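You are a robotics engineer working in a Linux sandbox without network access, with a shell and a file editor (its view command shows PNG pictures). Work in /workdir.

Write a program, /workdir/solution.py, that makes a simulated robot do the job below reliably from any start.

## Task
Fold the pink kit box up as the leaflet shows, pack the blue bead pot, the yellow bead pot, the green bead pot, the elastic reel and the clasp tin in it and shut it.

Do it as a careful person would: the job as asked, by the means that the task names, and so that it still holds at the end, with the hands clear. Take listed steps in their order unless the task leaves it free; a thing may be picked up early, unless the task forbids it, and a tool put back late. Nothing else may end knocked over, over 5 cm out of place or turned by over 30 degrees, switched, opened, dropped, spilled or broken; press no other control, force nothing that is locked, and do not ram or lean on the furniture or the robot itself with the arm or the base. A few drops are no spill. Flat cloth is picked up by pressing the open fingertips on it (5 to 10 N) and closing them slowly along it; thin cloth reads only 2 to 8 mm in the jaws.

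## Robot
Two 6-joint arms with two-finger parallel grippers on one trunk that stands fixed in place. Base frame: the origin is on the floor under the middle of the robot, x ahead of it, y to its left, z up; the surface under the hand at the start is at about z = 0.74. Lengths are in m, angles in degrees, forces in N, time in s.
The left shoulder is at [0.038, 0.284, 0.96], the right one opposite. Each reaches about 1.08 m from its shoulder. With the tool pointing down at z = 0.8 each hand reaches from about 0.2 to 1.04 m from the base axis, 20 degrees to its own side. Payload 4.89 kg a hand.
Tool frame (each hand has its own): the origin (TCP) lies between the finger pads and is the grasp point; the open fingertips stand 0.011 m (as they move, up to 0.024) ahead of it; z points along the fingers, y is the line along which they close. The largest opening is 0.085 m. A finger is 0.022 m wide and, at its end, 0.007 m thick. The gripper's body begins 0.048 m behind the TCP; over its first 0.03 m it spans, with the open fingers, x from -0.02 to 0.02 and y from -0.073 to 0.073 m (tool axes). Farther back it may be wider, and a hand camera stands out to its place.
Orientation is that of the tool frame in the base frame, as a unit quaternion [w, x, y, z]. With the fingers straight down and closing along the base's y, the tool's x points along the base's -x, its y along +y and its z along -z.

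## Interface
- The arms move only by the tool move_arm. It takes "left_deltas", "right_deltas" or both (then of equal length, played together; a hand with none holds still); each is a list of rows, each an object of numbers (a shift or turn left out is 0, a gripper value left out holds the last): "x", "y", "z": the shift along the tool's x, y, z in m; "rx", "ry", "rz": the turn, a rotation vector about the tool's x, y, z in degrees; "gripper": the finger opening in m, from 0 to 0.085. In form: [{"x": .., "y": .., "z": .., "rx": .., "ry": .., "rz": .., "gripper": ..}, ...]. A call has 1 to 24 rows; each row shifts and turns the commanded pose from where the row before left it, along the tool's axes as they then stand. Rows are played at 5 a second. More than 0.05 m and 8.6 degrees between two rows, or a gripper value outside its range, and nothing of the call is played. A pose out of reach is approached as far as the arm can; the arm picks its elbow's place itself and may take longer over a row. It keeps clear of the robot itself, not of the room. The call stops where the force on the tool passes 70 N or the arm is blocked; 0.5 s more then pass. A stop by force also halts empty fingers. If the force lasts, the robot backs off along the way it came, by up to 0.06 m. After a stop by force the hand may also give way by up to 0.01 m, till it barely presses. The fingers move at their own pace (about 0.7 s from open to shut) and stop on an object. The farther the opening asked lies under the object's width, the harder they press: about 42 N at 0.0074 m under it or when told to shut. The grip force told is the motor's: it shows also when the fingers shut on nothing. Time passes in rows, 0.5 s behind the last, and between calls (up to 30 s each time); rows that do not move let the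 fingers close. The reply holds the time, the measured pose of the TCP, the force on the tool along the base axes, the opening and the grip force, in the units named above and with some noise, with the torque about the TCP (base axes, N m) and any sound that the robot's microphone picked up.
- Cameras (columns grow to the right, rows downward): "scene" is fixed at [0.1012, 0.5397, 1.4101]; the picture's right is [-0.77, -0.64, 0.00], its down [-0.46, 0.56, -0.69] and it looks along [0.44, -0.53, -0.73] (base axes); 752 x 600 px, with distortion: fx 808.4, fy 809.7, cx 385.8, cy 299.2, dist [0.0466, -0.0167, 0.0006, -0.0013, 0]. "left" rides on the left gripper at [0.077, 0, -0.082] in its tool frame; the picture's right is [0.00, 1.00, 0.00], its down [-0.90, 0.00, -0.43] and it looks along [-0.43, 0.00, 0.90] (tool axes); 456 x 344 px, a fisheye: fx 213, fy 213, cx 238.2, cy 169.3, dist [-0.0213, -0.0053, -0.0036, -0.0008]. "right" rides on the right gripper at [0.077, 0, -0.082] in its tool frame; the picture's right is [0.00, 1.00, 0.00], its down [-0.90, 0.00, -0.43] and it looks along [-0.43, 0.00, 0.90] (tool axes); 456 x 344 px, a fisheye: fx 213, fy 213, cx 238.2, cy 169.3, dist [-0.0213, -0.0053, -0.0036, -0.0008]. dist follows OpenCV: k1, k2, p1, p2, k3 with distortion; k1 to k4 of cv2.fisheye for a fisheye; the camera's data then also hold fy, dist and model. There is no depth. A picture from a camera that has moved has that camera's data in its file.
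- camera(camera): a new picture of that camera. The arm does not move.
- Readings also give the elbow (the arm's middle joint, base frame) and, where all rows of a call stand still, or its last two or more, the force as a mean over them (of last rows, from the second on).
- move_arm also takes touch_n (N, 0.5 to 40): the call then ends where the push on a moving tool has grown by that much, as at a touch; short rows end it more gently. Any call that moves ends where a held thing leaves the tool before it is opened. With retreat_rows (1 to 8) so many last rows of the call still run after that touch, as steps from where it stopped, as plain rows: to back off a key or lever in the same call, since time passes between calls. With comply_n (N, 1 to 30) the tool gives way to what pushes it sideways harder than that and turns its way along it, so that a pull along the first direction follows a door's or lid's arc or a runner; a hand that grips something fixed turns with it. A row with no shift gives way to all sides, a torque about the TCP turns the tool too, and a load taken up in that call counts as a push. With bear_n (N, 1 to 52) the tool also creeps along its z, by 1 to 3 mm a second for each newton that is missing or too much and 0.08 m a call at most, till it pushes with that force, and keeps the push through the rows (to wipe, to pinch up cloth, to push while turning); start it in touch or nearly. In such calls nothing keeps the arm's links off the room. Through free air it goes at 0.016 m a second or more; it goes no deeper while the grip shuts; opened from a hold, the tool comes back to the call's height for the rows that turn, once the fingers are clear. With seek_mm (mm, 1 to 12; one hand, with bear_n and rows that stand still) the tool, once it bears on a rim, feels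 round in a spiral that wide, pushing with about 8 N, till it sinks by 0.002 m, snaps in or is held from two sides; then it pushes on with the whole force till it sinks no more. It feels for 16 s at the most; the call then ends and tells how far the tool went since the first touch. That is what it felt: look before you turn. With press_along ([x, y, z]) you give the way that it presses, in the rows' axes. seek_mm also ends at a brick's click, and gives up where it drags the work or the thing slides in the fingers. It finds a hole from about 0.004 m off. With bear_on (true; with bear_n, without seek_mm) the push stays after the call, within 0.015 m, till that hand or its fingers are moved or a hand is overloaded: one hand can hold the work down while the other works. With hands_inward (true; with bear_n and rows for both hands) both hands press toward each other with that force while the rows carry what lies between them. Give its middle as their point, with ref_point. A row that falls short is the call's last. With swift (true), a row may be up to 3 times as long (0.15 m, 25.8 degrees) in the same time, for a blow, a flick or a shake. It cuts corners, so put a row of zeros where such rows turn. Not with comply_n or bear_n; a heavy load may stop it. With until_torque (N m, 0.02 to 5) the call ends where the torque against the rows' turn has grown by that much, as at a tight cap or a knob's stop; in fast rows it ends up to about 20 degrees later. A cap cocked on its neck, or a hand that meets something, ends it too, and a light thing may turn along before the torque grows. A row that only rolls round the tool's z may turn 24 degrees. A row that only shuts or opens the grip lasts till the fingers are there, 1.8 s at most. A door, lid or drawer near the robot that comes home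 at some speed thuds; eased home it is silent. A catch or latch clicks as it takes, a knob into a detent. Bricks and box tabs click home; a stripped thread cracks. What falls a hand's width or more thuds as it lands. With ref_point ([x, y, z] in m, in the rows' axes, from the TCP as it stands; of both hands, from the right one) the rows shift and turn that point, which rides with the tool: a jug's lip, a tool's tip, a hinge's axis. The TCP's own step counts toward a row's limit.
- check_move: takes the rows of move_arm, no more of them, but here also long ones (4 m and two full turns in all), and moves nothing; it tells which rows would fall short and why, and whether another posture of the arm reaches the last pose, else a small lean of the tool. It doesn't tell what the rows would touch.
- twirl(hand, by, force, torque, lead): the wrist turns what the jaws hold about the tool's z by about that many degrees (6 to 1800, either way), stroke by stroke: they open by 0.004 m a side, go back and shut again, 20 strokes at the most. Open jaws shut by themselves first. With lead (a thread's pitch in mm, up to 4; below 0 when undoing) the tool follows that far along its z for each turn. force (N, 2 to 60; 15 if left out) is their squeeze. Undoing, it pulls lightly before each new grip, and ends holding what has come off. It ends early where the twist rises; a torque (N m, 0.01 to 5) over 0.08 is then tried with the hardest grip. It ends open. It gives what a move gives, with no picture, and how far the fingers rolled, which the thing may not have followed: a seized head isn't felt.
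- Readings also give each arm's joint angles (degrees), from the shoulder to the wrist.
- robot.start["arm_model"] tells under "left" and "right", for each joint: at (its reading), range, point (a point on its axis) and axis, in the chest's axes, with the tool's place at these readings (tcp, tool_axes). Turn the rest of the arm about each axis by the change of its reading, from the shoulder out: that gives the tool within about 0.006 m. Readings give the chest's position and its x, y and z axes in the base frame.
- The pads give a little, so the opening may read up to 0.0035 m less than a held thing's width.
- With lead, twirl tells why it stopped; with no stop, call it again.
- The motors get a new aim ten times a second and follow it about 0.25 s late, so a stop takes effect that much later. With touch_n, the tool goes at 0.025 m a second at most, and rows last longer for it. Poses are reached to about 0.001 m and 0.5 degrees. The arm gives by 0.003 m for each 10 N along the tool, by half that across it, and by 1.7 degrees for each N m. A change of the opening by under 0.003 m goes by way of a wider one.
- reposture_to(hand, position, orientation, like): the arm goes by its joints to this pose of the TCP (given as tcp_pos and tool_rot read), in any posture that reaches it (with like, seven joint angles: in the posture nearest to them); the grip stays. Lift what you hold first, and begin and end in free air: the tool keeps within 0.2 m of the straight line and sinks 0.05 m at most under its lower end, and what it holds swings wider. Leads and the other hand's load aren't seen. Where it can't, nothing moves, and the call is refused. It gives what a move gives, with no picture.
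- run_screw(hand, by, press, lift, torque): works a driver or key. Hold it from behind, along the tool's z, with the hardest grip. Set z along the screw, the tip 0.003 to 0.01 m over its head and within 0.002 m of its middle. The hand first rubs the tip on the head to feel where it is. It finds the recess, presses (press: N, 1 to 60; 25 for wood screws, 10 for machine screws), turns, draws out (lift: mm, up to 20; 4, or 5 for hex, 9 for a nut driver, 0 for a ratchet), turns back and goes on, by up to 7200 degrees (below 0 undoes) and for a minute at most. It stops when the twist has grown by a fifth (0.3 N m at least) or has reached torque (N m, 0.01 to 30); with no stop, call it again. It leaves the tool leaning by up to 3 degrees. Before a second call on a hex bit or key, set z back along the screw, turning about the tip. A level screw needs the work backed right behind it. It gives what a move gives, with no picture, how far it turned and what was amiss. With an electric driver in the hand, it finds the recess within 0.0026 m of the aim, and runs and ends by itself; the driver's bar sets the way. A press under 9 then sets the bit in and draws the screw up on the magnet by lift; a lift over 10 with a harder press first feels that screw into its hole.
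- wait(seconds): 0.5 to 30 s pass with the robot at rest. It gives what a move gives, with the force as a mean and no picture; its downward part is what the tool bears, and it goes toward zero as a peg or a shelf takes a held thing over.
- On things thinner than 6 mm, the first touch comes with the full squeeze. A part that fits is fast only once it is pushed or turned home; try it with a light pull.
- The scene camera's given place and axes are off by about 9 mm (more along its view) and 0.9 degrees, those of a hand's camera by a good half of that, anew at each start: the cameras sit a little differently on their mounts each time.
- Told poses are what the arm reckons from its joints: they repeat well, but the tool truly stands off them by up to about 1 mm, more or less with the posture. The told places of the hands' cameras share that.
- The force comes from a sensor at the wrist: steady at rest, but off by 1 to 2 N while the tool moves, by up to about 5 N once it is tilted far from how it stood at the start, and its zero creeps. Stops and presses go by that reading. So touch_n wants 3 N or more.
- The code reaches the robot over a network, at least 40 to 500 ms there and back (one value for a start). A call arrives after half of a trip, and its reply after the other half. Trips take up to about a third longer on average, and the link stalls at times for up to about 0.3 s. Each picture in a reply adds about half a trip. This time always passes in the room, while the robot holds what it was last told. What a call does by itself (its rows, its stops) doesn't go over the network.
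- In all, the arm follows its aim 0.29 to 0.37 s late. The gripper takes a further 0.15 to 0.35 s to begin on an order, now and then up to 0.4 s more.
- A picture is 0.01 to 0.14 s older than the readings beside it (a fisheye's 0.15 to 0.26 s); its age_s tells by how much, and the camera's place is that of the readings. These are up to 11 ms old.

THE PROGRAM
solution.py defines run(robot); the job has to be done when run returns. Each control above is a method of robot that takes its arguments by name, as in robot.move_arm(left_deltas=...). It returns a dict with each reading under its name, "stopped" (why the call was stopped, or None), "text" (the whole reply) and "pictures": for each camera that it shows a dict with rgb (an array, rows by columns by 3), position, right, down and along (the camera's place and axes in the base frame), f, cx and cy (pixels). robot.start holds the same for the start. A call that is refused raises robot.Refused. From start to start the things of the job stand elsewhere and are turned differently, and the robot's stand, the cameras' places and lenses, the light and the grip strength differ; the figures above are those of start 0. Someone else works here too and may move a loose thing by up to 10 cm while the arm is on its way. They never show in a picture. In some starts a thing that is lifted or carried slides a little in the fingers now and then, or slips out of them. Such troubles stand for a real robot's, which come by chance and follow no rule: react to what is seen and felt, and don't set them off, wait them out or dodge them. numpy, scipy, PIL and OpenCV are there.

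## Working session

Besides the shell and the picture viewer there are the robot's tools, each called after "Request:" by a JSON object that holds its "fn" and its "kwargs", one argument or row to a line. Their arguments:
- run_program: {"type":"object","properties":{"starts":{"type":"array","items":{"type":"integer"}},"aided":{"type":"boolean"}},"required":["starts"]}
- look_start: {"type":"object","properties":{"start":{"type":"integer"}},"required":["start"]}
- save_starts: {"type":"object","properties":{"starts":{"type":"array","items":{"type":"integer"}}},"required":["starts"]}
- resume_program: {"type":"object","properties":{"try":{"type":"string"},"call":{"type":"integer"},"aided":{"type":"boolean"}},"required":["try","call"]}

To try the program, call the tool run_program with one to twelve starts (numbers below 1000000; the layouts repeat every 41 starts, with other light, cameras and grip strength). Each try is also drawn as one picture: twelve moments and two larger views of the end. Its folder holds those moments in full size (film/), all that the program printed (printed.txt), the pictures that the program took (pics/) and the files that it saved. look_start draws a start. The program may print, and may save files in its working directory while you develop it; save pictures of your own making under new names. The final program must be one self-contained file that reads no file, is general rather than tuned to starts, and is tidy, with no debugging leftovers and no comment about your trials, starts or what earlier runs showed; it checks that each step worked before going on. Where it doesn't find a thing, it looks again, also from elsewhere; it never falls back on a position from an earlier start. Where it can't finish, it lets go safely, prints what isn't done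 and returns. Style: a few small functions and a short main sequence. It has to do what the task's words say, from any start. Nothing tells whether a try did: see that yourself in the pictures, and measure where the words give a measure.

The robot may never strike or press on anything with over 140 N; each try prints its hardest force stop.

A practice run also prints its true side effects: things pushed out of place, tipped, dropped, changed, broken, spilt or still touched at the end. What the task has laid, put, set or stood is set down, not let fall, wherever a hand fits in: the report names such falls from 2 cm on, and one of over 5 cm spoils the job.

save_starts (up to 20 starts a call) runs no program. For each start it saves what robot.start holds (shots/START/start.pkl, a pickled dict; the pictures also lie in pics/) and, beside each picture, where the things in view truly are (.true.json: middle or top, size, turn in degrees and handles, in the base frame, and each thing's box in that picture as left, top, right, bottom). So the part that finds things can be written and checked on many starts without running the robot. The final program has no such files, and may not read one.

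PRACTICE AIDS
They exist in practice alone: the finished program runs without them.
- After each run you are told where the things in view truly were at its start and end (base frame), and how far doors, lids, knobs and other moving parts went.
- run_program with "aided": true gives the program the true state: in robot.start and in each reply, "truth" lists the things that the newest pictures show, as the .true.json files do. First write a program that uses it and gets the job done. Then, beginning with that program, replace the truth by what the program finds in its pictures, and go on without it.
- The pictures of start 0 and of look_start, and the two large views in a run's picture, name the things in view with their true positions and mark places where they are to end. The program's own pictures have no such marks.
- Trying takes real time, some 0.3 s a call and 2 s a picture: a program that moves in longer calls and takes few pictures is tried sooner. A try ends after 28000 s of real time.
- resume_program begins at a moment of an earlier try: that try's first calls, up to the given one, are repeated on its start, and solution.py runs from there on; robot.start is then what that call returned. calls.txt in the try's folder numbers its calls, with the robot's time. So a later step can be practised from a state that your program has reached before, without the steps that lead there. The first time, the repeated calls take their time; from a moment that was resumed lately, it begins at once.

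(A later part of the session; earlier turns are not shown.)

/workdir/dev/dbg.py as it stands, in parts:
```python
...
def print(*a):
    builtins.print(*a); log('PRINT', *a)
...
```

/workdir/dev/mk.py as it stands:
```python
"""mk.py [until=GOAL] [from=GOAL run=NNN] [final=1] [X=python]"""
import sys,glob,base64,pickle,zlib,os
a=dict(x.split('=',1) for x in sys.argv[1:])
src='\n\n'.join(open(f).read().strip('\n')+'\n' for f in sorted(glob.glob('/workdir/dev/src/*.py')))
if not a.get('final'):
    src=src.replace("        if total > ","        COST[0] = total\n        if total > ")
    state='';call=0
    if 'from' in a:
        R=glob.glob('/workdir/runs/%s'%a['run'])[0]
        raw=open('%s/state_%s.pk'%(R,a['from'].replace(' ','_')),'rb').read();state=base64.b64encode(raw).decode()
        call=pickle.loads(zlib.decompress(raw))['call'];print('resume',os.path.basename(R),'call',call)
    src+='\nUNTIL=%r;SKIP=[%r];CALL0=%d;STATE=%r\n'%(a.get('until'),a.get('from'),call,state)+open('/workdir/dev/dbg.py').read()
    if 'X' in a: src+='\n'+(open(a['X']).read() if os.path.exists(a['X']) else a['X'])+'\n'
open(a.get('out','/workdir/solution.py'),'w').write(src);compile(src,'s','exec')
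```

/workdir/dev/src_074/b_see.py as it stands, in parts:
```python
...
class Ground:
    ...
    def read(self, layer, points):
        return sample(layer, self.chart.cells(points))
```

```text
truly, at the start (base frame, m): pink kit box middle [0.365, 0.152, 0.741], turned -167.0 degrees; bead pot middle [0.551, 0.249, 0.748], turned -87.0 degrees; pink kit box inside top [0.365, 0.151, 0.743], turned -167.0 degrees; bead pot middle [0.508, 0.322, 0.748], turned 126.0 degrees; bead pot middle [0.578, 0.189, 0.748], turned 25.0 degrees; elastic reel middle [0.563, 0.081, 0.748], turned 15.0 degrees; clasp tin middle [0.558, -0.019, 0.748], turned 72.0 degrees; leaflet middle [0.75, 0.054, 0.873], turned -84.0 degrees; orange t-shirt middle [0.487, 0.524, 0.77], its own corners (two of the hem, then the upper outer ends) [[0.505, 0.516, 0.745], [0.471, 0.575, 0.745], [0.449, 0.611, 0.749], [0.553, 0.451, 0.745]], the middle of its top edge [0.487, 0.639, 0.745], 24% lying open; pink kit box left lid wing middle [0.501, -0.034, 0.741], turned to 0.0 degrees (shut 90.0, open 0.0); grey basket middle [0.48, 0.54, 0.76], turned -90.0 degrees; pink kit box left back ear middle [0.487, 0.071, 0.741], turned to 0.0 degrees (shut 90.0, open 0.0); pink kit box lid flap middle [0.432, -0.145, 0.741], turned to 0.0 degrees (shut 90.0, open 0.0); pink kit box lid middle [0.411, -0.051, 0.741], turned to 0.0 degrees (shut 90.0, open 0.0); pink kit box left front ear middle [0.44, 0.28, 0.741], turned to -0.0 degrees (shut 90.0, open 0.0); pink kit box back wall middle [0.388, 0.048, 0.741], turned to -0.0 degrees (shut 90.0, open 0.0)
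truly, at the end (base frame, m): pink kit box middle [0.4, 0.016, 0.741], turned -163.0 degrees; pink kit box inside top [0.4, 0.014, 0.743], turned -163.0 degrees; orange t-shirt middle [0.487, 0.524, 0.77], its own corners (two of the hem, then the upper outer ends) [[0.505, 0.516, 0.745], [0.471, 0.575, 0.745], [0.449, 0.611, 0.749], [0.553, 0.451, 0.745]], the middle of its top edge [0.487, 0.639, 0.745], 24% lying open; grey basket middle [0.48, 0.54, 0.76], turned -90.0 degrees; pink kit box wall top middle [0.377, 0.091, 0.792], turned to 80.7 degrees (shut 90.0, open 0.0); pink kit box front wall middle [0.376, 0.094, 0.767], turned to 89.5 degrees (shut 90.0, open 0.0); pink kit box inner wall middle [0.378, 0.087, 0.768], turned to 98.3 degrees (shut 90.0, open 0.0); pink kit box lid flap middle [0.38, 0.083, 0.771], turned to 87.2 degrees (shut 90.0, open 0.0)
truly, parts that move: pink kit box left lid wing turns from 90 (shut) to 0 (open) degrees: 0 at the start, 0 to 150.3 on the way, 89.8 at the end; pink kit box left back ear turns from 90 (shut) to 0 (open) degrees: 0 at the start, -27.9 to 166.1 on the way, 89.4 at the end; pink kit box lid flap turns from 90 (shut) to 0 (open) degrees: 0 at the start, 0 to 146.1 on the way, 87.2 at the end; pink kit box lid turns from 90 (shut) to 0 (open) degrees: 0 at the start, -1.2 to 92.4 on the way, 92.4 at the end; pink kit box left front ear turns from 90 (shut) to 0 (open) degrees: -0 at the start, -27.9 to 166.2 on the way, 89.6 at the end; pink kit box back wall turns from 90 (shut) to 0 (open) degrees: -0 at the start, -0.1 to 37.4 on the way, 37.4 at the end; pink kit box inner wall turns from 90 (shut) to 0 (open) degrees: 0 at the start, 0 to 103.5 on the way, 98.3 at the end; pink kit box right lid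 wing turns from 90 (shut) to 0 (open) degrees: 0 at the start, 0 to 150.5 on the way, 89.9 at the end
The box is packed and shut.

start 203: the program ran to its end; ended at 825 s after 315 calls; force stops 0; side effects: none; picture: runs/074_start203/film.png
truly, at the start (base frame, m): pink kit box middle [0.603, 0.077, 0.741], turned 114.0 degrees; bead pot middle [0.792, -0.02, 0.748], turned -158.0 degrees; pink kit box inside top [0.602, 0.077, 0.743], turned 114.0 degrees; bead pot middle [0.863, 0.057, 0.748], turned 68.0 degrees; bead pot middle [0.719, -0.066, 0.748], turned -161.0 degrees; elastic reel middle [0.62, -0.121, 0.748], turned -136.0 degrees; clasp tin middle [0.524, -0.144, 0.748], turned -60.0 degrees; leaflet middle [0.847, -0.238, 0.873], turned -138.0 degrees; pink kit box right front ear middle [0.661, 0.213, 0.741], turned to -0.0 degrees (shut 90.0, open 0.0); pink kit box left back ear middle [0.547, -0.058, 0.741], turned to 0.0 degrees (shut 90.0, open 0.0); pink kit box inner wall middle [0.753, 0.143, 0.741], turned to -0.0 degrees (shut 90.0, open 0.0); pink kit box wall top middle [0.727, 0.131, 0.741], turned to -0.0 degrees (shut 90.0, open 0.0); pink kit box right side middle [0.563, 0.171, 0.741], turned to -0.0 degrees (shut 90.0, open 0.0); pink kit box left side middle [0.644, -0.016, 0.741], turned to -0.0 degrees (shut 90.0, open 0.0); pink kit box left lid wing middle [0.446, -0.091, 0.741], turned to 0.0 degrees (shut 90.0, open 0.0); pink kit box front wall middle [0.701, 0.12, 0.741], turned to -0.0 degrees (shut 90.0, open 0.0)
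truly, at the end (base frame, m): pink kit box middle [0.634, 0.083, 0.741], turned 120.0 degrees; pink kit box right lid wing middle [0.595, 0.143, 0.772], turned to 91.5 degrees (shut 90.0, open 0.0); pink kit box right side middle [0.596, 0.149, 0.767], turned to 89.7 degrees (shut 90.0, open 0.0)
truly, parts that move: pink kit box right front ear turns from 90 (shut) to 0 (open) degrees: -0 at the start, -27.9 to 171.2 on the way, 89.6 at the end; pink kit box left back ear turns from 90 (shut) to 0 (open) degrees: 0 at the start, -40.6 to 168.4 on the way, 89.4 at the end; pink kit box inner wall turns from 90 (shut) to 0 (open) degrees: -0 at the start, -0 to 99.3 on the way, 96.2 at the end; pink kit box wall top turns from 90 (shut) to 0 (open) degrees: -0 at the start, -0 to 97.4 on the way, 82.9 at the end; pink kit box right side turns from 90 (shut) to 0 (open) degrees: -0 at the start, -0 to 146.5 on the way, 89.7 at the end; pink kit box left side turns from 90 (shut) to 0 (open) degrees: -0 at the start, -0 to 149.7 on the way, 89.8 at the end; pink kit box left lid wing turns from 90 (shut) to 0 (open) degrees: 0 at the start, 0 to 156.4 on the way, 93.6 at the end; pink kit box front wall turns from 90 (shut) to 0 (open) degrees: -0 at the start, -0.1 to 90.5 on the way, 89.5 at the end
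inner wall rolled over: stopped in row 7 (left hand): the held thing left the tool; the commanded pose is now the measured one
The box is packed and shut.
```

```bash
cd /workdir
python3 dev/mk.py until="right wing in"
```

```text
(no output)
```

Request:
{"fn": "run_program", "kwargs": {
  "starts": [164,170,203],
  "aided": true
}}

```text
start 164: the program ran to its end; ended at 326 s after 136 calls; force stops 0; side effects: kit box is still touched; picture: runs/075_start164/film.png
truly, at the start (base frame, m): pink kit box middle [0.415, 0.101, 0.741], turned 146.0 degrees; bead pot middle [0.607, 0.204, 0.748], turned -14.0 degrees; pink kit box inside top [0.414, 0.1, 0.743], turned 146.0 degrees; bead pot middle [0.581, 0.005, 0.748], turned -115.0 degrees; bead pot middle [0.568, -0.076, 0.748], turned 145.0 degrees; elastic reel middle [0.49, -0.17, 0.748], turned -113.0 degrees; clasp tin middle [0.523, -0.245, 0.748], turned -84.0 degrees; pink kit box left front ear middle [0.559, 0.133, 0.741], turned to -0.0 degrees (shut 90.0, open 0.0); pink kit box inner wall middle [0.507, 0.236, 0.741], turned to 0.0 degrees (shut 90.0, open 0.0); pink kit box wall top middle [0.491, 0.213, 0.741], turned to -0.0 degrees (shut 90.0, open 0.0); leaflet middle [0.782, -0.011, 0.873], turned -100.0 degrees; pink kit box front wall middle [0.475, 0.19, 0.741], turned to -0.0 degrees (shut 90.0, open 0.0); pink kit box left lid wing middle [0.372, -0.125, 0.741], turned to 0.0 degrees (shut 90.0, open 0.0); orange t-shirt middle [0.487, 0.424, 0.77], its own corners (two of the hem, then the upper outer ends) [[0.505, 0.416, 0.745], [0.471, 0.475, 0.745], [0.449, 0.511, 0.749], [0.553, 0.351, 0.745]], the middle of its top edge [0.487, 0.539, 0.745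], 24% lying open; pink kit box left back ear middle [0.439, -0.043, 0.741], turned to 0.0 degrees (shut 90.0, open 0.0); pink kit box left side middle [0.499, 0.044, 0.741], turned to -0.0 degrees (shut 90.0, open 0.0)
truly, at the end (base frame, m): pink kit box middle [0.419, 0.07, 0.741], turned 145.0 degrees; bead pot middle [0.607, 0.204, 0.748], turned -14.0 degrees; pink kit box inside top [0.418, 0.069, 0.743], turned 145.0 degrees; bead pot middle [0.581, 0.005, 0.748], turned -115.0 degrees; bead pot middle [0.568, -0.076, 0.748], turned 145.0 degrees; elastic reel middle [0.49, -0.17, 0.748], turned -113.0 degrees; clasp tin middle [0.523, -0.245, 0.748], turned -84.0 degrees; pink kit box left back ear middle [0.413, -0.023, 0.766], turned to 87.9 degrees (shut 90.0, open 0.0); pink kit box right back ear middle [0.334, 0.033, 0.766], turned to 87.7 degrees (shut 90.0, open 0.0); pink kit box back wall middle [0.357, -0.017, 0.742], turned to 0.5 degrees (shut 90.0, open 0.0); pink kit box wall top middle [0.464, 0.134, 0.792], turned to 80.7 degrees (shut 90.0, open 0.0); pink kit box left side middle [0.481, 0.026, 0.767], turned to 89.9 degrees (shut 90.0, open 0.0); pink kit box right side middle [0.356, 0.114, 0.767], turned to 90.0 degrees (shut 90.0, open 0.0); pink kit box inner wall middle [0.462, 0.131, 0.768], turned to 98.4 degrees (shut 90.0, open 0.0); pink kit box front wall middle [0.466, 0.137, 0.767], turned to 89.5 degrees (shut 90.0, open 0.0); pink kit box right front ear middle [0.426, 0.161, 0.767], turned to 89.6 degrees (shut 90.0, open 0.0)
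truly, parts that move: pink kit box left front ear turns from 90 (shut) to 0 (open) degrees: -0 at the start, -42.6 to 166.8 on the way, 89.6 at the end; pink kit box inner wall turns from 90 (shut) to 0 (open) degrees: 0 at the start, 0 to 108.9 on the way, 98.4 at the end; pink kit box wall top turns from 90 (shut) to 0 (open) degrees: -0 at the start, -0 to 96.7 on the way, 80.7 at the end; pink kit box front wall turns from 90 (shut) to 0 (open) degrees: -0 at the start, -0.2 to 90.5 on the way, 89.5 at the end; pink kit box left lid wing turns from 90 (shut) to 0 (open) degrees: 0 at the start, 0 to 0 on the way, -0 at the end; pink kit box left back ear turns from 90 (shut) to 0 (open) degrees: 0 at the start, -42.6 to 168.9 on the way, 87.9 at the end; pink kit box left side turns from 90 (shut) to 0 (open) degrees: -0 at the start, -0 to 150.2 on the way, 89.9 at the end; pink kit box right front ear turns from 90 (shut) to 0 (open) degrees: -0 at the start, -41.7 to 171.5 on the way, 89.6 at the end

start 170: the program ran to its end; ended at 316 s after 130 calls; force stops 0; side effects: kit box is still touched; picture: runs/075_start170/film.png
truly, at the start (base frame, m): pink kit box middle [0.572, 0.063, 0.741], turned 115.0 degrees; bead pot middle [0.853, 0.102, 0.748], turned -132.0 degrees; pink kit box inside top [0.57, 0.063, 0.743], turned 115.0 degrees; bead pot middle [0.833, 0.003, 0.748], turned 112.0 degrees; bead pot middle [0.674, -0.076, 0.748], turned -137.0 degrees; elastic reel middle [0.745, -0.131, 0.748], turned -18.0 degrees; clasp tin middle [0.609, -0.199, 0.748], turned 115.0 degrees; pink kit box right front ear middle [0.627, 0.2, 0.741], turned to -0.0 degrees (shut 90.0, open 0.0); pink kit box right side middle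 [0.529, 0.156, 0.741], turned to -0.0 degrees (shut 90.0, open 0.0); pink kit box front wall middle [0.669, 0.108, 0.741], turned to -0.0 degrees (shut 90.0, open 0.0); pink kit box wall top middle [0.695, 0.12, 0.741], turned to -0.0 degrees (shut 90.0, open 0.0); pink kit box inner wall middle [0.72, 0.131, 0.741], turned to -0.0 degrees (shut 90.0, open 0.0); leaflet middle [0.818, -0.278, 0.873], turned -133.0 degrees; pink kit box right back ear middle [0.433, 0.111, 0.741], turned to 0.0 degrees (shut 90.0, open 0.0); pink kit box left front ear middle [0.712, 0.016, 0.741], turned to -0.0 degrees (shut 90.0, open 0.0); pink kit box left side middle [0.614, -0.029, 0.741], turned to -0.0 degrees (shut 90.0, open 0.0)
truly, at the end (base frame, m): pink kit box middle [0.564, 0.061, 0.741], turned 116.0 degrees; bead pot middle [0.853, 0.102, 0.748], turned -132.0 degrees; pink kit box inside top [0.563, 0.061, 0.743], turned 116.0 degrees; bead pot middle [0.833, 0.003, 0.748], turned 112.0 degrees; bead pot middle [0.674, -0.076, 0.748], turned -137.0 degrees; elastic reel middle [0.745, -0.131, 0.748], turned -18.0 degrees; pink kit box right back ear middle [0.472, 0.071, 0.766], turned to 88.2 degrees (shut 90.0, open 0.0); pink kit box left back ear middle [0.513, -0.017, 0.766], turned to 87.4 degrees (shut 90.0, open 0.0); pink kit box back wall middle [0.468, 0.015, 0.742], turned to 0.5 degrees (shut 90.0, open 0.0); pink kit box wall top middle [0.635, 0.095, 0.792], turned to 80.2 degrees (shut 90.0, open 0.0); pink kit box right side middle [0.531, 0.13, 0.767], turned to 89.9 degrees (shut 90.0, open 0.0); pink kit box left side middle [0.597, -0.008, 0.767], turned to 90.2 degrees (shut 90.0, open 0.0); pink kit box inner wall middle [0.632, 0.094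, 0.768], turned to 98.9 degrees (shut 90.0, open 0.0); pink kit box front wall middle [0.638, 0.097, 0.767], turned to 89.5 degrees (shut 90.0, open 0.0); pink kit box right front ear middle [0.615, 0.138, 0.767], turned to 89.6 degrees (shut 90.0, open 0.0); pink kit box lid middle [0.376, -0.028, 0.742], turned to -0.5 degrees (shut 90.0, open 0.0)
truly, parts that move: pink kit box right front ear turns from 90 (shut) to 0 (open) degrees: -0 at the start, -35.1 to 170.7 on the way, 89.6 at the end; pink kit box right side turns from 90 (shut) to 0 (open) degrees: -0 at the start, -0 to 148.3 on the way, 89.9 at the end; pink kit box front wall turns from 90 (shut) to 0 (open) degrees: -0 at the start, -0.1 to 90.6 on the way, 89.5 at the end; pink kit box wall top turns from 90 (shut) to 0 (open) degrees: -0 at the start, -0 to 97.6 on the way, 80.2 at the end; pink kit box inner wall turns from 90 (shut) to 0 (open) degrees: -0 at the start, -0 to 109.1 on the way, 98.9 at the end; pink kit box right back ear turns from 90 (shut) to 0 (open) degrees: 0 at the start, -35 to 169.8 on the way, 88.2 at the end; pink kit box left front ear turns from 90 (shut) to 0 (open) degrees: -0 at the start, -43.8 to 170.4 on the way, 89.6 at the end; pink kit box left side turns from 90 (shut) to 0 (open) degrees: -0 at the start, -0 to 150.5 on the way, 90.2 at the end

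start 203: the program ran to its end; ended at 369 s after 138 calls; force stops 0; side effects: kit box is still touched; picture: runs/075_start203/film.png
truly, at the start (base frame, m): pink kit box middle [0.603, 0.077, 0.741], turned 114.0 degrees; bead pot middle [0.792, -0.02, 0.748], turned -158.0 degrees; pink kit box inside top [0.602, 0.077, 0.743], turned 114.0 degrees; bead pot middle [0.863, 0.057, 0.748], turned 68.0 degrees; bead pot middle [0.719, -0.066, 0.748], turned -161.0 degrees; elastic reel middle [0.62, -0.121, 0.748], turned -136.0 degrees; clasp tin middle [0.524, -0.144, 0.748], turned -60.0 degrees; leaflet middle [0.847, -0.238, 0.873], turned -138.0 degrees; pink kit box right front ear middle [0.661, 0.213, 0.741], turned to -0.0 degrees (shut 90.0, open 0.0); pink kit box left back ear middle [0.547, -0.058, 0.741], turned to 0.0 degrees (shut 90.0, open 0.0); pink kit box inner wall middle [0.753, 0.143, 0.741], turned to -0.0 degrees (shut 90.0, open 0.0); pink kit box wall top middle [0.727, 0.131, 0.741], turned to -0.0 degrees (shut 90.0, open 0.0); pink kit box right side middle [0.563, 0.171, 0.741], turned to -0.0 degrees (shut 90.0, open 0.0); pink kit box left side middle [0.644, -0.016, 0.741], turned to -0.0 degrees (shut 90.0, open 0.0); pink kit box left lid wing middle [0.446, -0.091, 0.741], turned to 0.0 degrees (shut 90.0, open 0.0); pink kit box front wall middle [0.701, 0.12, 0.741], turned to -0.0 degrees (shut 90.0, open 0.0)
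truly, at the end (base frame, m): pink kit box middle [0.596, 0.096, 0.741], turned 115.0 degrees; bead pot middle [0.792, -0.02, 0.748], turned -158.0 degrees; pink kit box inside top [0.594, 0.096, 0.743], turned 115.0 degrees; bead pot middle [0.863, 0.057, 0.748], turned 68.0 degrees; bead pot middle [0.719, -0.066, 0.748], turned -161.0 degrees; elastic reel middle [0.62, -0.121, 0.748], turned -136.0 degrees; clasp tin middle [0.524, -0.144, 0.748], turned -60.0 degrees; pink kit box right back ear middle [0.504, 0.107, 0.766], turned to 89.1 degrees (shut 90.0, open 0.0); pink kit box left back ear middle [0.545, 0.019, 0.766], turned to 87.9 degrees (shut 90.0, open 0.0); pink kit box wall top middle [0.667, 0.13, 0.792], turned to 81.0 degrees (shut 90.0, open 0.0); pink kit box back wall middle [0.499, 0.051, 0.742], turned to 0.5 degrees (shut 90.0, open 0.0); pink kit box right side middle [0.563, 0.166, 0.767], turned to 89.9 degrees (shut 90.0, open 0.0); pink kit box left side middle [0.628, 0.027, 0.767], turned to 89.9 degrees (shut 90.0, open 0.0); pink kit box inner wall middle [0.663, 0.128, 0.768], turned to 98.0 degrees (shut 90.0, open 0.0); pink kit box front wall middle [0.67, 0.131, 0.767], turned to 89.5 degrees (shut 90.0, open 0.0); pink kit box right front ear middle [0.646, 0.172, 0.767], turned to 89.6 degrees (shut 90.0, open 0.0)
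truly, parts that move: pink kit box right front ear turns from 90 (shut) to 0 (open) degrees: -0 at the start, -27.9 to 172 on the way, 89.6 at the end; pink kit box left back ear turns from 90 (shut) to 0 (open) degrees: 0 at the start, -42.7 to 167.7 on the way, 87.9 at the end; pink kit box inner wall turns from 90 (shut) to 0 (open) degrees: -0 at the start, -0 to 99.4 on the way, 98 at the end; pink kit box wall top turns from 90 (shut) to 0 (open) degrees: -0 at the start, -0 to 97.4 on the way, 81 at the end; pink kit box right side turns from 90 (shut) to 0 (open) degrees: -0 at the start, -0 to 146.5 on the way, 89.9 at the end; pink kit box left side turns from 90 (shut) to 0 (open) degrees: -0 at the start, -0 to 150.2 on the way, 89.9 at the end; pink kit box left lid wing turns from 90 (shut) to 0 (open) degrees: 0 at the start, 0 to 0 on the way, 0 at the end; pink kit box front wall turns from 90 (shut) to 0 (open) degrees: -0 at the start, -0.1 to 90.5 on the way, 89.5 at the end
inner wall rolled over: stopped in row 7 (left hand): the held thing left the tool; the commanded pose is now the measured one
```

```bash
cd /workdir && cp dev/final_069.py solution.py; cut -c1-200 runs/075_start170/log.txt | head -40; for s in 164 203; do grep -A12 "== front wall up" runs/075_start$s/log.txt | cut -c1-200; done
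```

```text
== blank found  call 0 t 0 real 0
  14 survey err[-0.  -1.1 -0.5] cla:2 gre:1 ela:1 blu:2 yel:2
  mounts [-2.2 -3.3 -7.4 -0.4 -0.3  0.2] [ 1.   2.6  2.7 -0.5  0.   0.4]
== right side up  call 14 t 19 real 28
  14 choose left spin 0 at [7.6 2. ] | other tip [-2.8 -3.   0.5] lean [-20.   0.] yaw 90 | cost 1.7 (0.4s)
  17 look err[ 1.3 -1.8 -0.9]
  29 look err[ 1.4 -1.6 -0.7] moved[-2.6 -0.8  1.1] rs=87/88 rfe=-17/-17 rbe=-12/-17
== left side up  call 29 t 69 real 81
  29 choose left spin 0 at [0. 0.] | other tip [-19.4  16.8  20. ] lean [-10.   0.] yaw 84 | cost 0.8 (0.0s)
  31 look err[ 1.4 -1.6 -0.7]
  37 look err[ 0.3 -1.8 -0.3] moved[-1.3 13.2  0.4]
  37 choose right spin 0 at [-7.6  2. ] | other tip [ 2.3 -2.5  0.6] lean [ 10. -17.] yaw 2 | cost 2.7 (0.6s)
  40 look err[ 0.6 -1.4 -0.3]
  52 look err[ 0.4 -0.7 -0.4] moved[ 2.5 -0.6 -1. ] ls=89/90 lfe=-15/-22 lbe=-23/-22
== right back ear in  call 52 t 128 real 147
  52 choose right spin -90 at [0. 0.] | other tip [ 1.  -3.   0.8] lean [-14. -26.] yaw -3 | cost 1.4 (0.6s)
  56 look err[ 0.3 -1.8 -0.3]
  63 look err[ 0.5  0.1 -0.3] rs=83/84 rbe=92/88
== left back ear in  call 63 t 154 real 178
  63 choose right spin -60 at [0. 0.] | other tip [ 1.  -3.1 -0.5] lean [-14. -26.] yaw -3 | cost -1.8 (1.0s)
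  66 look err[ 0.6 -0.4 -0.4] rbe=88/88
  72 look err[ 0.5 -0.2 -0.4] ls=79/84 lbe=79/88
== right front ear in  call 72 t 171 real 205
  73 choose left spin 90 at [0. 0.] | other tip [1.  2.9 0.7] lean [-17.  10.] yaw 118 | cost 2.7 (0.8s)
  76 look err[-0.1 -1.3 -0.4] ls=86/84 lbe=88/88
  84 look err[ 0.6 -1.8 -0.6] rs=92/89 rfe=81/89
== left front ear in  call 84 t 198 real 241
  84 choose right spin -30 at [0. 0.] | other tip [-3.   2.5  0.8] lean [26. 14.] yaw 93 | cost 4.4 (0.6s)
  88 look err[ 0.1  1.1 -0. ] moved[-1.   2.   0.6] rs=86/89 rfe=88/89
  90 settle 3.0 -> [1.8 0.1 2.3] [-1.2  1.  -0.5]
  97 look err[ 0.8 -0.1 -0.2] moved[3.3 2.  0.8] ls=92/90 lfe=83/88
== front wall up  call 97 t 228 real 277
  98 choose left spin 0 at [ 0.  -8.2] | other tip [1.1 4.  0.6] lean [-10.  17.] yaw 2 | cost 8.8 (0.2s)
  102 look err[ 0.3 -1.6 -0.4] ls=86/90 lfe=88/?
  112 look err[-0.6 -0.8 -0.4] fw=48/? wt=48/49 iw=19/16
== inner wall rolled over  call 112 t 271 real 332
  112 choose left spin 0 at [0. 0.] | other tip [0.6 3.5 0.7] lean [-10.  17.] yaw -28 | cost 6.9 (0.3s)
  116 look err[-1.9  1.8 -1. ] moved[-1.3  2.5 -0.6] fw=48/49
  118 settle 3.1 -> [ 0.1 -0.2 -0.2] [-0.8 -0.  -2.8]
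  [128] ['roll_front'] heard: click, click
== front wall up  call 95 t 227 real 263
  96 choose left spin 0 at [0. 0.] | other tip [-12.9  22.5  20. ] lean [-5.  9.] yaw 66 | cost 1.4 (0.0s)
  98 look err[ 0.1 -0.3  0.5] lfe=88/87
  104 look err[ 0.2 -0.4 -0. ] moved[-26.5  15.6  -0.5]
  104 choose left spin 0 at [ 0.  -8.2] | other tip [-0.6  3.5  0.7] lean [10. 17.] yaw -152 | cost 7.8 (0.2s)
  108 look err[ 0.3  0.2 -0.1]
  118 look err[ 0.3  1.3 -0.1] fw=46/? wt=48/48 iw=20/18
== inner wall rolled over  call 118 t 280 real 327
  118 choose left spin 0 at [0. 0.] | other tip [-0.6  3.5  0.7] lean [10. 17.] yaw -152 | cost 6.6 (0.3s)
  122 look err[-0.4  1.1 -0.4] fw=46/49
  124 settle 3.1 -> [-0.3  0.1 -1.4] [ 1.9 -1.5 -1.9]
  [134] ['roll_front'] heard: click, click
end real 378 00:13:23
== front wall up  call 97 t 256 real 286
  97 choose left spin 0 at [ 0.  -8.2] | other tip [0.6 3.5 0.7] lean [-10.  17.] yaw -28 | cost 9.4 (0.3s)
  102 look err[ 0.1  0.3 -0. ]
  112 look err[0.8 1.6 0.1] fw=47/? wt=48/49 iw=17/17
== inner wall rolled over  call 112 t 304 real 342
  112 choose left spin 0 at [0. 0.] | other tip [0.6 3.5 0.7] lean [-10.  17.] yaw -28 | cost 6.9 (0.2s)
  116 look err[1.2 2.8 0.1] fw=47/49
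  [122] ['roll_front'] stopped in row 7 (left hand): the held thing left the tool; the commanded pose is now the measured one
PRINT inner wall rolled over: stopped in row 7 (left hand): the held thing left the tool; the commanded pose is now the measured one
  125 look err[2.6 0.3 0.4] moved[1.7 0.7 0.3] fw=51/51 wt=51/51 iw=10/16
  125 choose left spin 180 at [0. 0.] | other tip [0.6 3.5 0.7] lean [-10.  17.] yaw -28 | cost 7.8 (0.3s)
  129 look err[ 1.7 -0.4  0.8]
  [136] ['roll_front'] heard: click, click
```

```bash
cd /workdir && grep -l "roll_front.*held thing" runs/*/log.txt; grep -h -B1 "== inner wall rolled" runs/06[3-8]_*/log.txt | grep -o "fw=.*" | tr '\n' ';' | cut -c1-900; echo; awk '$1>=117 && $1<=137' runs/075_start203/moves.txt | cut -c1-150; echo; awk '$1>=117 && $1<=137' runs/075_start170/moves.txt | cut -c1-150; for f in runs/06[3-8]_*/moves.txt runs/07[35]_*/moves.txt; do echo -n "$(grep -c ' roll_front l' $f) "; done
```

```text
runs/059_start5/log.txt
runs/062_start29/log.txt
runs/075_start203/log.txt
fw=49/? wt=50/48 iw=18/19;fw=51/? wt=49/50 iw=17/17;fw=48/? wt=47/49 iw=19/16;fw=48/? wt=48/49 iw=18/16;fw=49/? wt=48/49 iw=19/16;fw=51/? wt=46/49 iw=19/17 rfe=88/89;fw=50/? wt=46/48 iw=18/17;fw=49/? wt=47/50 iw=19/17 lfe=88/89;fw=50/? wt=50/50 iw=17/17;fw=48/? wt=48/48 iw=17/18;fw=50/? wt=52/50 iw=17/17;fw=47/? wt=44/49 iw=17/17;fw=53/? wt=47/50 iw=18/16;fw=50/? wt=49/50 iw=17/18;fw=50/? wt=49/50 iw=18/18;fw=47/? wt=46/48 iw=18/18;fw=48/? wt=48/49 iw=18/17;fw=49/? wt=51/48 iw=22/16;fw=48/? wt=48/49 iw=16/18;fw=50/? wt=47/49 iw=16/16;fw=53/? wt=47/48 iw=19/17 lfe=88/89;fw=50/? wt=47/48 iw=17/18;fw=51/? wt=49/48 iw=19/19;fw=48/? wt=46/49 iw=17/16;fw=51/? wt=48/49 iw=18/17;fw=49/? wt=49/49 iw=16/16;fw=50/? wt=49/48 iw=16/18;fw=49/? wt=46/50 iw=15/16;fw=48/?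 wt=49/48 iw=18/18;fw=48/? wt=48/48 iw=18/17;fw=50/? wt=49/50 iw=19/14;fw=49/? wt=49/49 iw=19/17;

117 315.8 roll_front>begin_held>land l5 F[-0.9  0.3 -0.5] g0.0452 r5 F[0.3 0.3 0.5] g0.0000
118 317.8 roll_front>begin_held>land l5 F[-1.1 -0.7  0.2] g0.0452 r5 F[0.2 0.4 0.9] g0.0000
119 320.4 roll_front>begin_held l0 F[-0.8 -0.7 -0.8] g0.0452 r8 F[-4.2 -2.9 32.1] g0.0000
120 324.2 roll_front l14 F[ 2.2  2.5 -0.6] g0.0464 r0 F[-4.5 -3.4 32.1] g0.0000
121 326.4 roll_front l6 F[ 6.7  1.7 -0.5] g0.0464 r0 F[-4.6 -2.7 32.5] g0.0000
122 328.6 roll_front l9 F[-1.1 -0.1  0.9] g0.0455 r0 F[-1.4  0.   3.9] g0.0000
123 331.2 let_go>lift l8 F[-0.7 -0.9 -0.3] g0.0452 r8 F[0.4 0.6 0. ] g0.0000
126 340.9 begin_held>begin>travel l24 F[-1.3 -0.4 -0.7] g0.0452 r24 F[-0.5  0.1  0.2] g0.0000
127 342.7 begin_held>begin>travel l4 F[-1.1  0.3  0. ] g0.0452 r4 F[0.7 0.  0.5] g0.0000
130 346.7 roll_front>begin_held>land l5 F[-1.5 -0.8  0.1] g0.0452 r5 F[0.3 0.4 0.6] g0.0000
131 348.7 roll_front>begin_held>land l5 F[-1.   0.1  0.2] g0.0452 r5 F[0.7 0.2 0.4] g0.0000
132 351.3 roll_front>begin_held l0 F[-1.2 -0.4  0. ] g0.0452 r8 F[-8.  -4.6 36.3] g0.0000
133 355.1 roll_front l14 F[-0.4  1.7 -1.1] g0.0455 r0 F[-7.3 -4.7 36.4] g0.0000
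134 357.3 roll_front l6 F[1.6 1.1 0. ] g0.0455 r0 F[-7.4 -4.5 36.3] g0.0000
135 360.1 roll_front l9 F[-4.2 -2.4  1. ] g0.0461 r0 F[-6.6 -4.2 35.9] g0.0000
136 365.3 roll_front l21 F[-8.6 -3.7  4.7] g0.0475 r0 F[ 3.7  2.3 33.1] g0.0000
137 367.3 roll_front l5 F[ 0.2 -1.  -0.3] g0.0452 r0 F[ 3.7  2.4 33.2] g0.0000

117 281.2 roll_front>begin_held>land l5 F[0.2 0.1 1.3] g0.0452 r5 F[0.4 0.5 1.2] g0.0000
118 282.9 dev_settle>settle>wait l0 F[-0.1 -0.3  1.2] g0.0452 r0 F[0.3 0.4 0.8] g0.0000
119 284.6 roll_front>begin_held>land l5 F[-0.3  0.5  1.1] g0.0452 r5 F[0.7 0.3 1.7] g0.0000
120 286.7 roll_front>begin_held l0 F[-0.2  0.4  0.5] g0.0452 r7 F[-7.  -3.5 37.3] g0.0000
121 290.3 roll_front l14 F[0.8 1.1 0.6] g0.0456 r0 F[-6.7 -4.1 37.3] g0.0000
122 292.2 roll_front l6 F[3.5 0.9 0.3] g0.0456 r0 F[-5.9 -3.4 37. ] g0.0000
123 294.7 roll_front l9 F[-3.7 -0.9  0.7] g0.0460 r0 F[-5.1 -2.4 35.2] g0.0000
124 299.6 roll_front l21 F[-10.5  -3.4   7.7] g0.0468 r0 F[ 4.4  3.3 34.1] g0.0000
125 301.4 roll_front l5 F[ 0.  -0.1 -0.2] g0.0452 r0 F[ 3.9  2.4 34.2] g0.0000
126 306.3 roll_front l21 F[-7.8 -2.3  5.7] g0.0464 r0 F[ 3.7  3.  33.8] g0.0000
127 308.2 roll_front l5 F[0.1 0.5 0.1] g0.0452 r0 F[ 3.1  2.3 34.4] g0.0000
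128 313.1 roll_front l21 F[-11.   -3.6   7. ] g0.0468 r0 F[ 4.1  3.2 33.7] g0.0000
129 314.8 roll_front l5 F[0.7 0.1 0.1] g0.0452 r0 F[ 2.7  2.4 33.9] g0.0000
130 316.1 roll_front>lift l3 F[0.  0.1 0.1] g0.0452 r0 F[ 3.4  2.5 34.5] g0.0000
5 5 5 5 5 5 5 5 5 7 5 5 0 0 0 0 0 0 0 0 0 0 0 5 5 5 5 7 5 5 5 5 5 7 5 5 9 5 9 9 8 
```

```bash
cd /workdir && python3 - <<'E'
import glob,re
for R in sorted(glob.glob('runs/06[1-8]_*')+glob.glob('runs/07[35]_*')):
    try: L=open(R+'/log.txt').read();M=[l for l in open(R+'/moves.txt') if ' roll_front l' in l]
    except: continue
    if not M or '== inner wall' not in L: continue
    seg=L.split('== inner wall rolled over')[1].split('==')[0]
    ch=re.search(r'choose (\w+) spin (\S+)',seg);e=re.search(r'err(\[.*?\])',seg)
    h=ch[1][0]
    F=[re.search(h+r'\d+ F(\[.*?\]) g(\S+)',l) for l in M]
    import numpy as np
    f=[np.array(x[1][1:-1].split(),float) for x in F]
    print(R[5:].ljust(13),len(M),h,ch[2].rjust(4),(e[1] if e else '').ljust(17),'clk',seg.count('click'),' '.join('%.0f/%.0f g%s'%(np.hypot(*a[:2]),a[2],x[2][3:]) for i,(a,x) in enumerate(zip(f,F)) if i in (1,2,3,5,7)))
E
```

```text
061_start1    5 l    0 [ 0.8 -0.6  0.4]  clk 2 1/1 g451 3/1 g456 15/8 g473
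061_start11   9 l    0 [-1.7  1.  -0.8]  clk 0 4/1 g455 4/1 g455 11/8 g469 7/6 g465 8/5 g465
061_start12   5 l    0 [-0.6 -0.2 -0.4]  clk 2 1/2 g451 3/1 g460 15/8 g491
061_start13   5 l    0 [ 0.2 -0.6 -0.2]  clk 2 1/2 g452 3/3 g456 16/7 g484
061_start17   5 l    0 [ 0.9 -1.5  0.1]  clk 2 1/2 g454 4/1 g464 14/8 g493
061_start18   5 l    0 [-1.8 -2.2  0.4]  clk 2 1/2 g454 4/0 g461 14/7 g479
061_start19   3 r    0 [ 0.1  1.4 -0.2]  clk 0 2/2 g451 1/1 g451
061_start22   5 l    0 [ 1.  -0.5 -0.7]  clk 2 2/1 g453 4/0 g459 13/8 g492
061_start23   7 l    0 [-2.  -0.4 -0.8]  clk 2 2/1 g456 5/1 g465 17/6 g496 17/8 g487
061_start36   2 r    0 [-2.3  3.  -0.1]  clk 0 3/3 g452
061_start6    9 l    0 [-1.5  2.5 -0.7]  clk 0 6/1 g452 4/1 g448 10/7 g464 9/6 g464 9/6 g460
061_start9    5 l    0 [-0.7  0.  -0.2]  clk 2 2/2 g455 3/2 g455 12/7 g474
062_start19   5 l    0 [-0.4 -1.  -0.5]  clk 2 1/2 g456 4/1 g456 14/7 g473
062_start25   5 l    0 [ 0.6  0.2 -0.3]  clk 2 0/2 g448 3/1 g452 13/7 g476
062_start26   5 l    0 [ 0.5 -0.6  0. ]  clk 2 1/2 g452 3/3 g455 11/7 g476
062_start27   5 l    0 [ 0.1 -0.4  0.4]  clk 2 2/2 g448 4/1 g454 12/5 g480
062_start29   8 l    0 [-0.3  0.7  0.1]  clk 2 7/1 g464 1/1 g455 2/1 g455 2/1 g461 1/1 g452
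062_start30   5 l    0 [ 0.7 -0.8  0.1]  clk 2 1/3 g449 3/3 g452 13/8 g465
062_start31   5 l    0 [-1.6 -0.1 -1.1]  clk 2 5/1 g453 3/2 g453 10/5 g465
062_start33   5 l    0 [-2.5 -0.4 -0.5]  clk 2 2/2 g451 3/2 g451 13/8 g472
062_start34   5 l    0 [0.4 0.5 0.1]     clk 2 1/1 g451 3/2 g451 14/8 g468
062_start35   7 l    0 [1.1 0.6 0.3]     clk 2 1/1 g457 4/1 g461 9/6 g472 8/5 g472
062_start36   5 l    0 [0.9 0.  0.2]     clk 2 1/2 g452 5/1 g459 13/8 g488
062_start38   5 l    0 [-0.9  0.9 -0.6]  clk 2 1/1 g456 3/1 g456 13/7 g472
063_start41   5 l    0 [-0.4  0.7  0.6]  clk 2 5/0 g456 3/2 g456 9/5 g464
063_start43   5 l    0 [-2.   0.5 -0.1]  clk 2 2/2 g451 4/1 g456 13/8 g473
063_start44   5 l    0 [ 0.5 -0.8 -0.4]  clk 2 1/2 g452 4/1 g456 10/5 g468
063_start45   5 l    0 [1.2 0.  0.5]     clk 2 1/2 g448 3/2 g452 9/5 g460
063_start48   5 l    0 [ 0.7 -1.  -0.3]  clk 2 2/1 g455 4/1 g460 15/8 g481
063_start49   5 l    0 [0.2 0.  0.2]     clk 2 1/1 g449 4/2 g455 8/5 g471
063_start51   5 l    0 [ 1.3 -1.4 -0.1]  clk 2 1/2 g449 3/1 g452 10/5 g469
063_start55   5 l    0 [-0.7  0.6 -0.1]  clk 2 1/2 g452 3/3 g456 15/7 g476
063_start56   5 l    0 [-0.7  0.4 -0.5]  clk 2 1/2 g447 3/3 g452 17/8 g473
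063_start57   7 l    0 [1.4 0.5 0.3]     clk 2 4/-0 g452 2/2 g452 9/7 g464 8/6 g464
063_start64   5 l    0 [-0.4  0.3  0.5]  clk 2 1/1 g448 4/0 g451 15/6 g462
063_start78   5 r  180 [-0.7  1.4 -0.1]  clk 2 2/1 g453 4/2 g455 12/8 g476
068_start47   5 l    0 [-2.8 -1.  -0.8]  clk 2 1/1 g449 2/1 g452 10/6 g464
068_start50   5 l    0 [-0.4 -2.5  0.4]  clk 2 1/2 g448 4/1 g451 12/8 g464
068_start52   5 l    0 [-3.7  1.6 -2.5]  clk 2 5/1 g455 3/2 g455 8/6 g465
068_start53   5 l    0 [-0.5 -0.7  0.3]  clk 2 1/2 g452 4/1 g456 13/8 g476
068_start54   7 l    0 [ 0.3 -1.7  0.3]  clk 2 2/1 g448 3/2 g452 15/6 g476 16/10 g476
068_start58   5 l    0 [-0.1 -0.6  0.3]  clk 2 2/2 g454 4/2 g457 14/7 g490
068_start59   5 l    0 [-0.1 -1.   0.6]  clk 2 1/2 g448 3/2 g455 14/8 g485
068_start63   5 l    0 [ 0.7 -0.  -0.3]  clk 2 1/2 g451 3/2 g456 14/8 g472
068_start82   5 l    0 [-0.9 -0.  -0.5]  clk 2 3/0 g456 3/1 g461 8/5 g473
068_start85   5 l    0 [-0.   1.  -0.3]  clk 2 4/-1 g456 5/1 g456 8/5 g464
068_start86   7 l    0 [ 1.8 -0.7  1.1]  clk 2 1/2 g449 4/1 g451 13/9 g468 10/7 g463
068_start97   5 l    0 [ 2.  -0.6  0.2]  clk 2 2/2 g452 2/3 g456 15/7 g472
073_start119  5 r  180 [-0.3  1.3 -0.3]  clk 2 1/2 g452 4/2 g456 13/8 g479
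073_start133  9 l    0 [-0.8  1.9 -0.4]  clk 0 5/-2 g460 4/1 g456 9/7 g471 10/8 g471 10/8 g471
073_start150  5 l    0 [ 0.1 -0.9  0.3]  clk 2 2/1 g459 4/1 g465 16/9 g479
075_start164  9 l    0 [-0.4  1.1 -0.4]  clk 2 6/-2 g456 4/-0 g456 10/8 g481 7/6 g473 4/4 g464
075_start170  9 l    0 [-1.9  1.8 -1. ]  clk 2 4/0 g456 4/1 g460 11/8 g468 8/6 g464 12/7 g468
075_start203  8 l    0 [1.2 2.8 0.1]     clk 2 7/-0 g464 1/1 g455 2/-1 g455 5/1 g461 1/-0 g452
```

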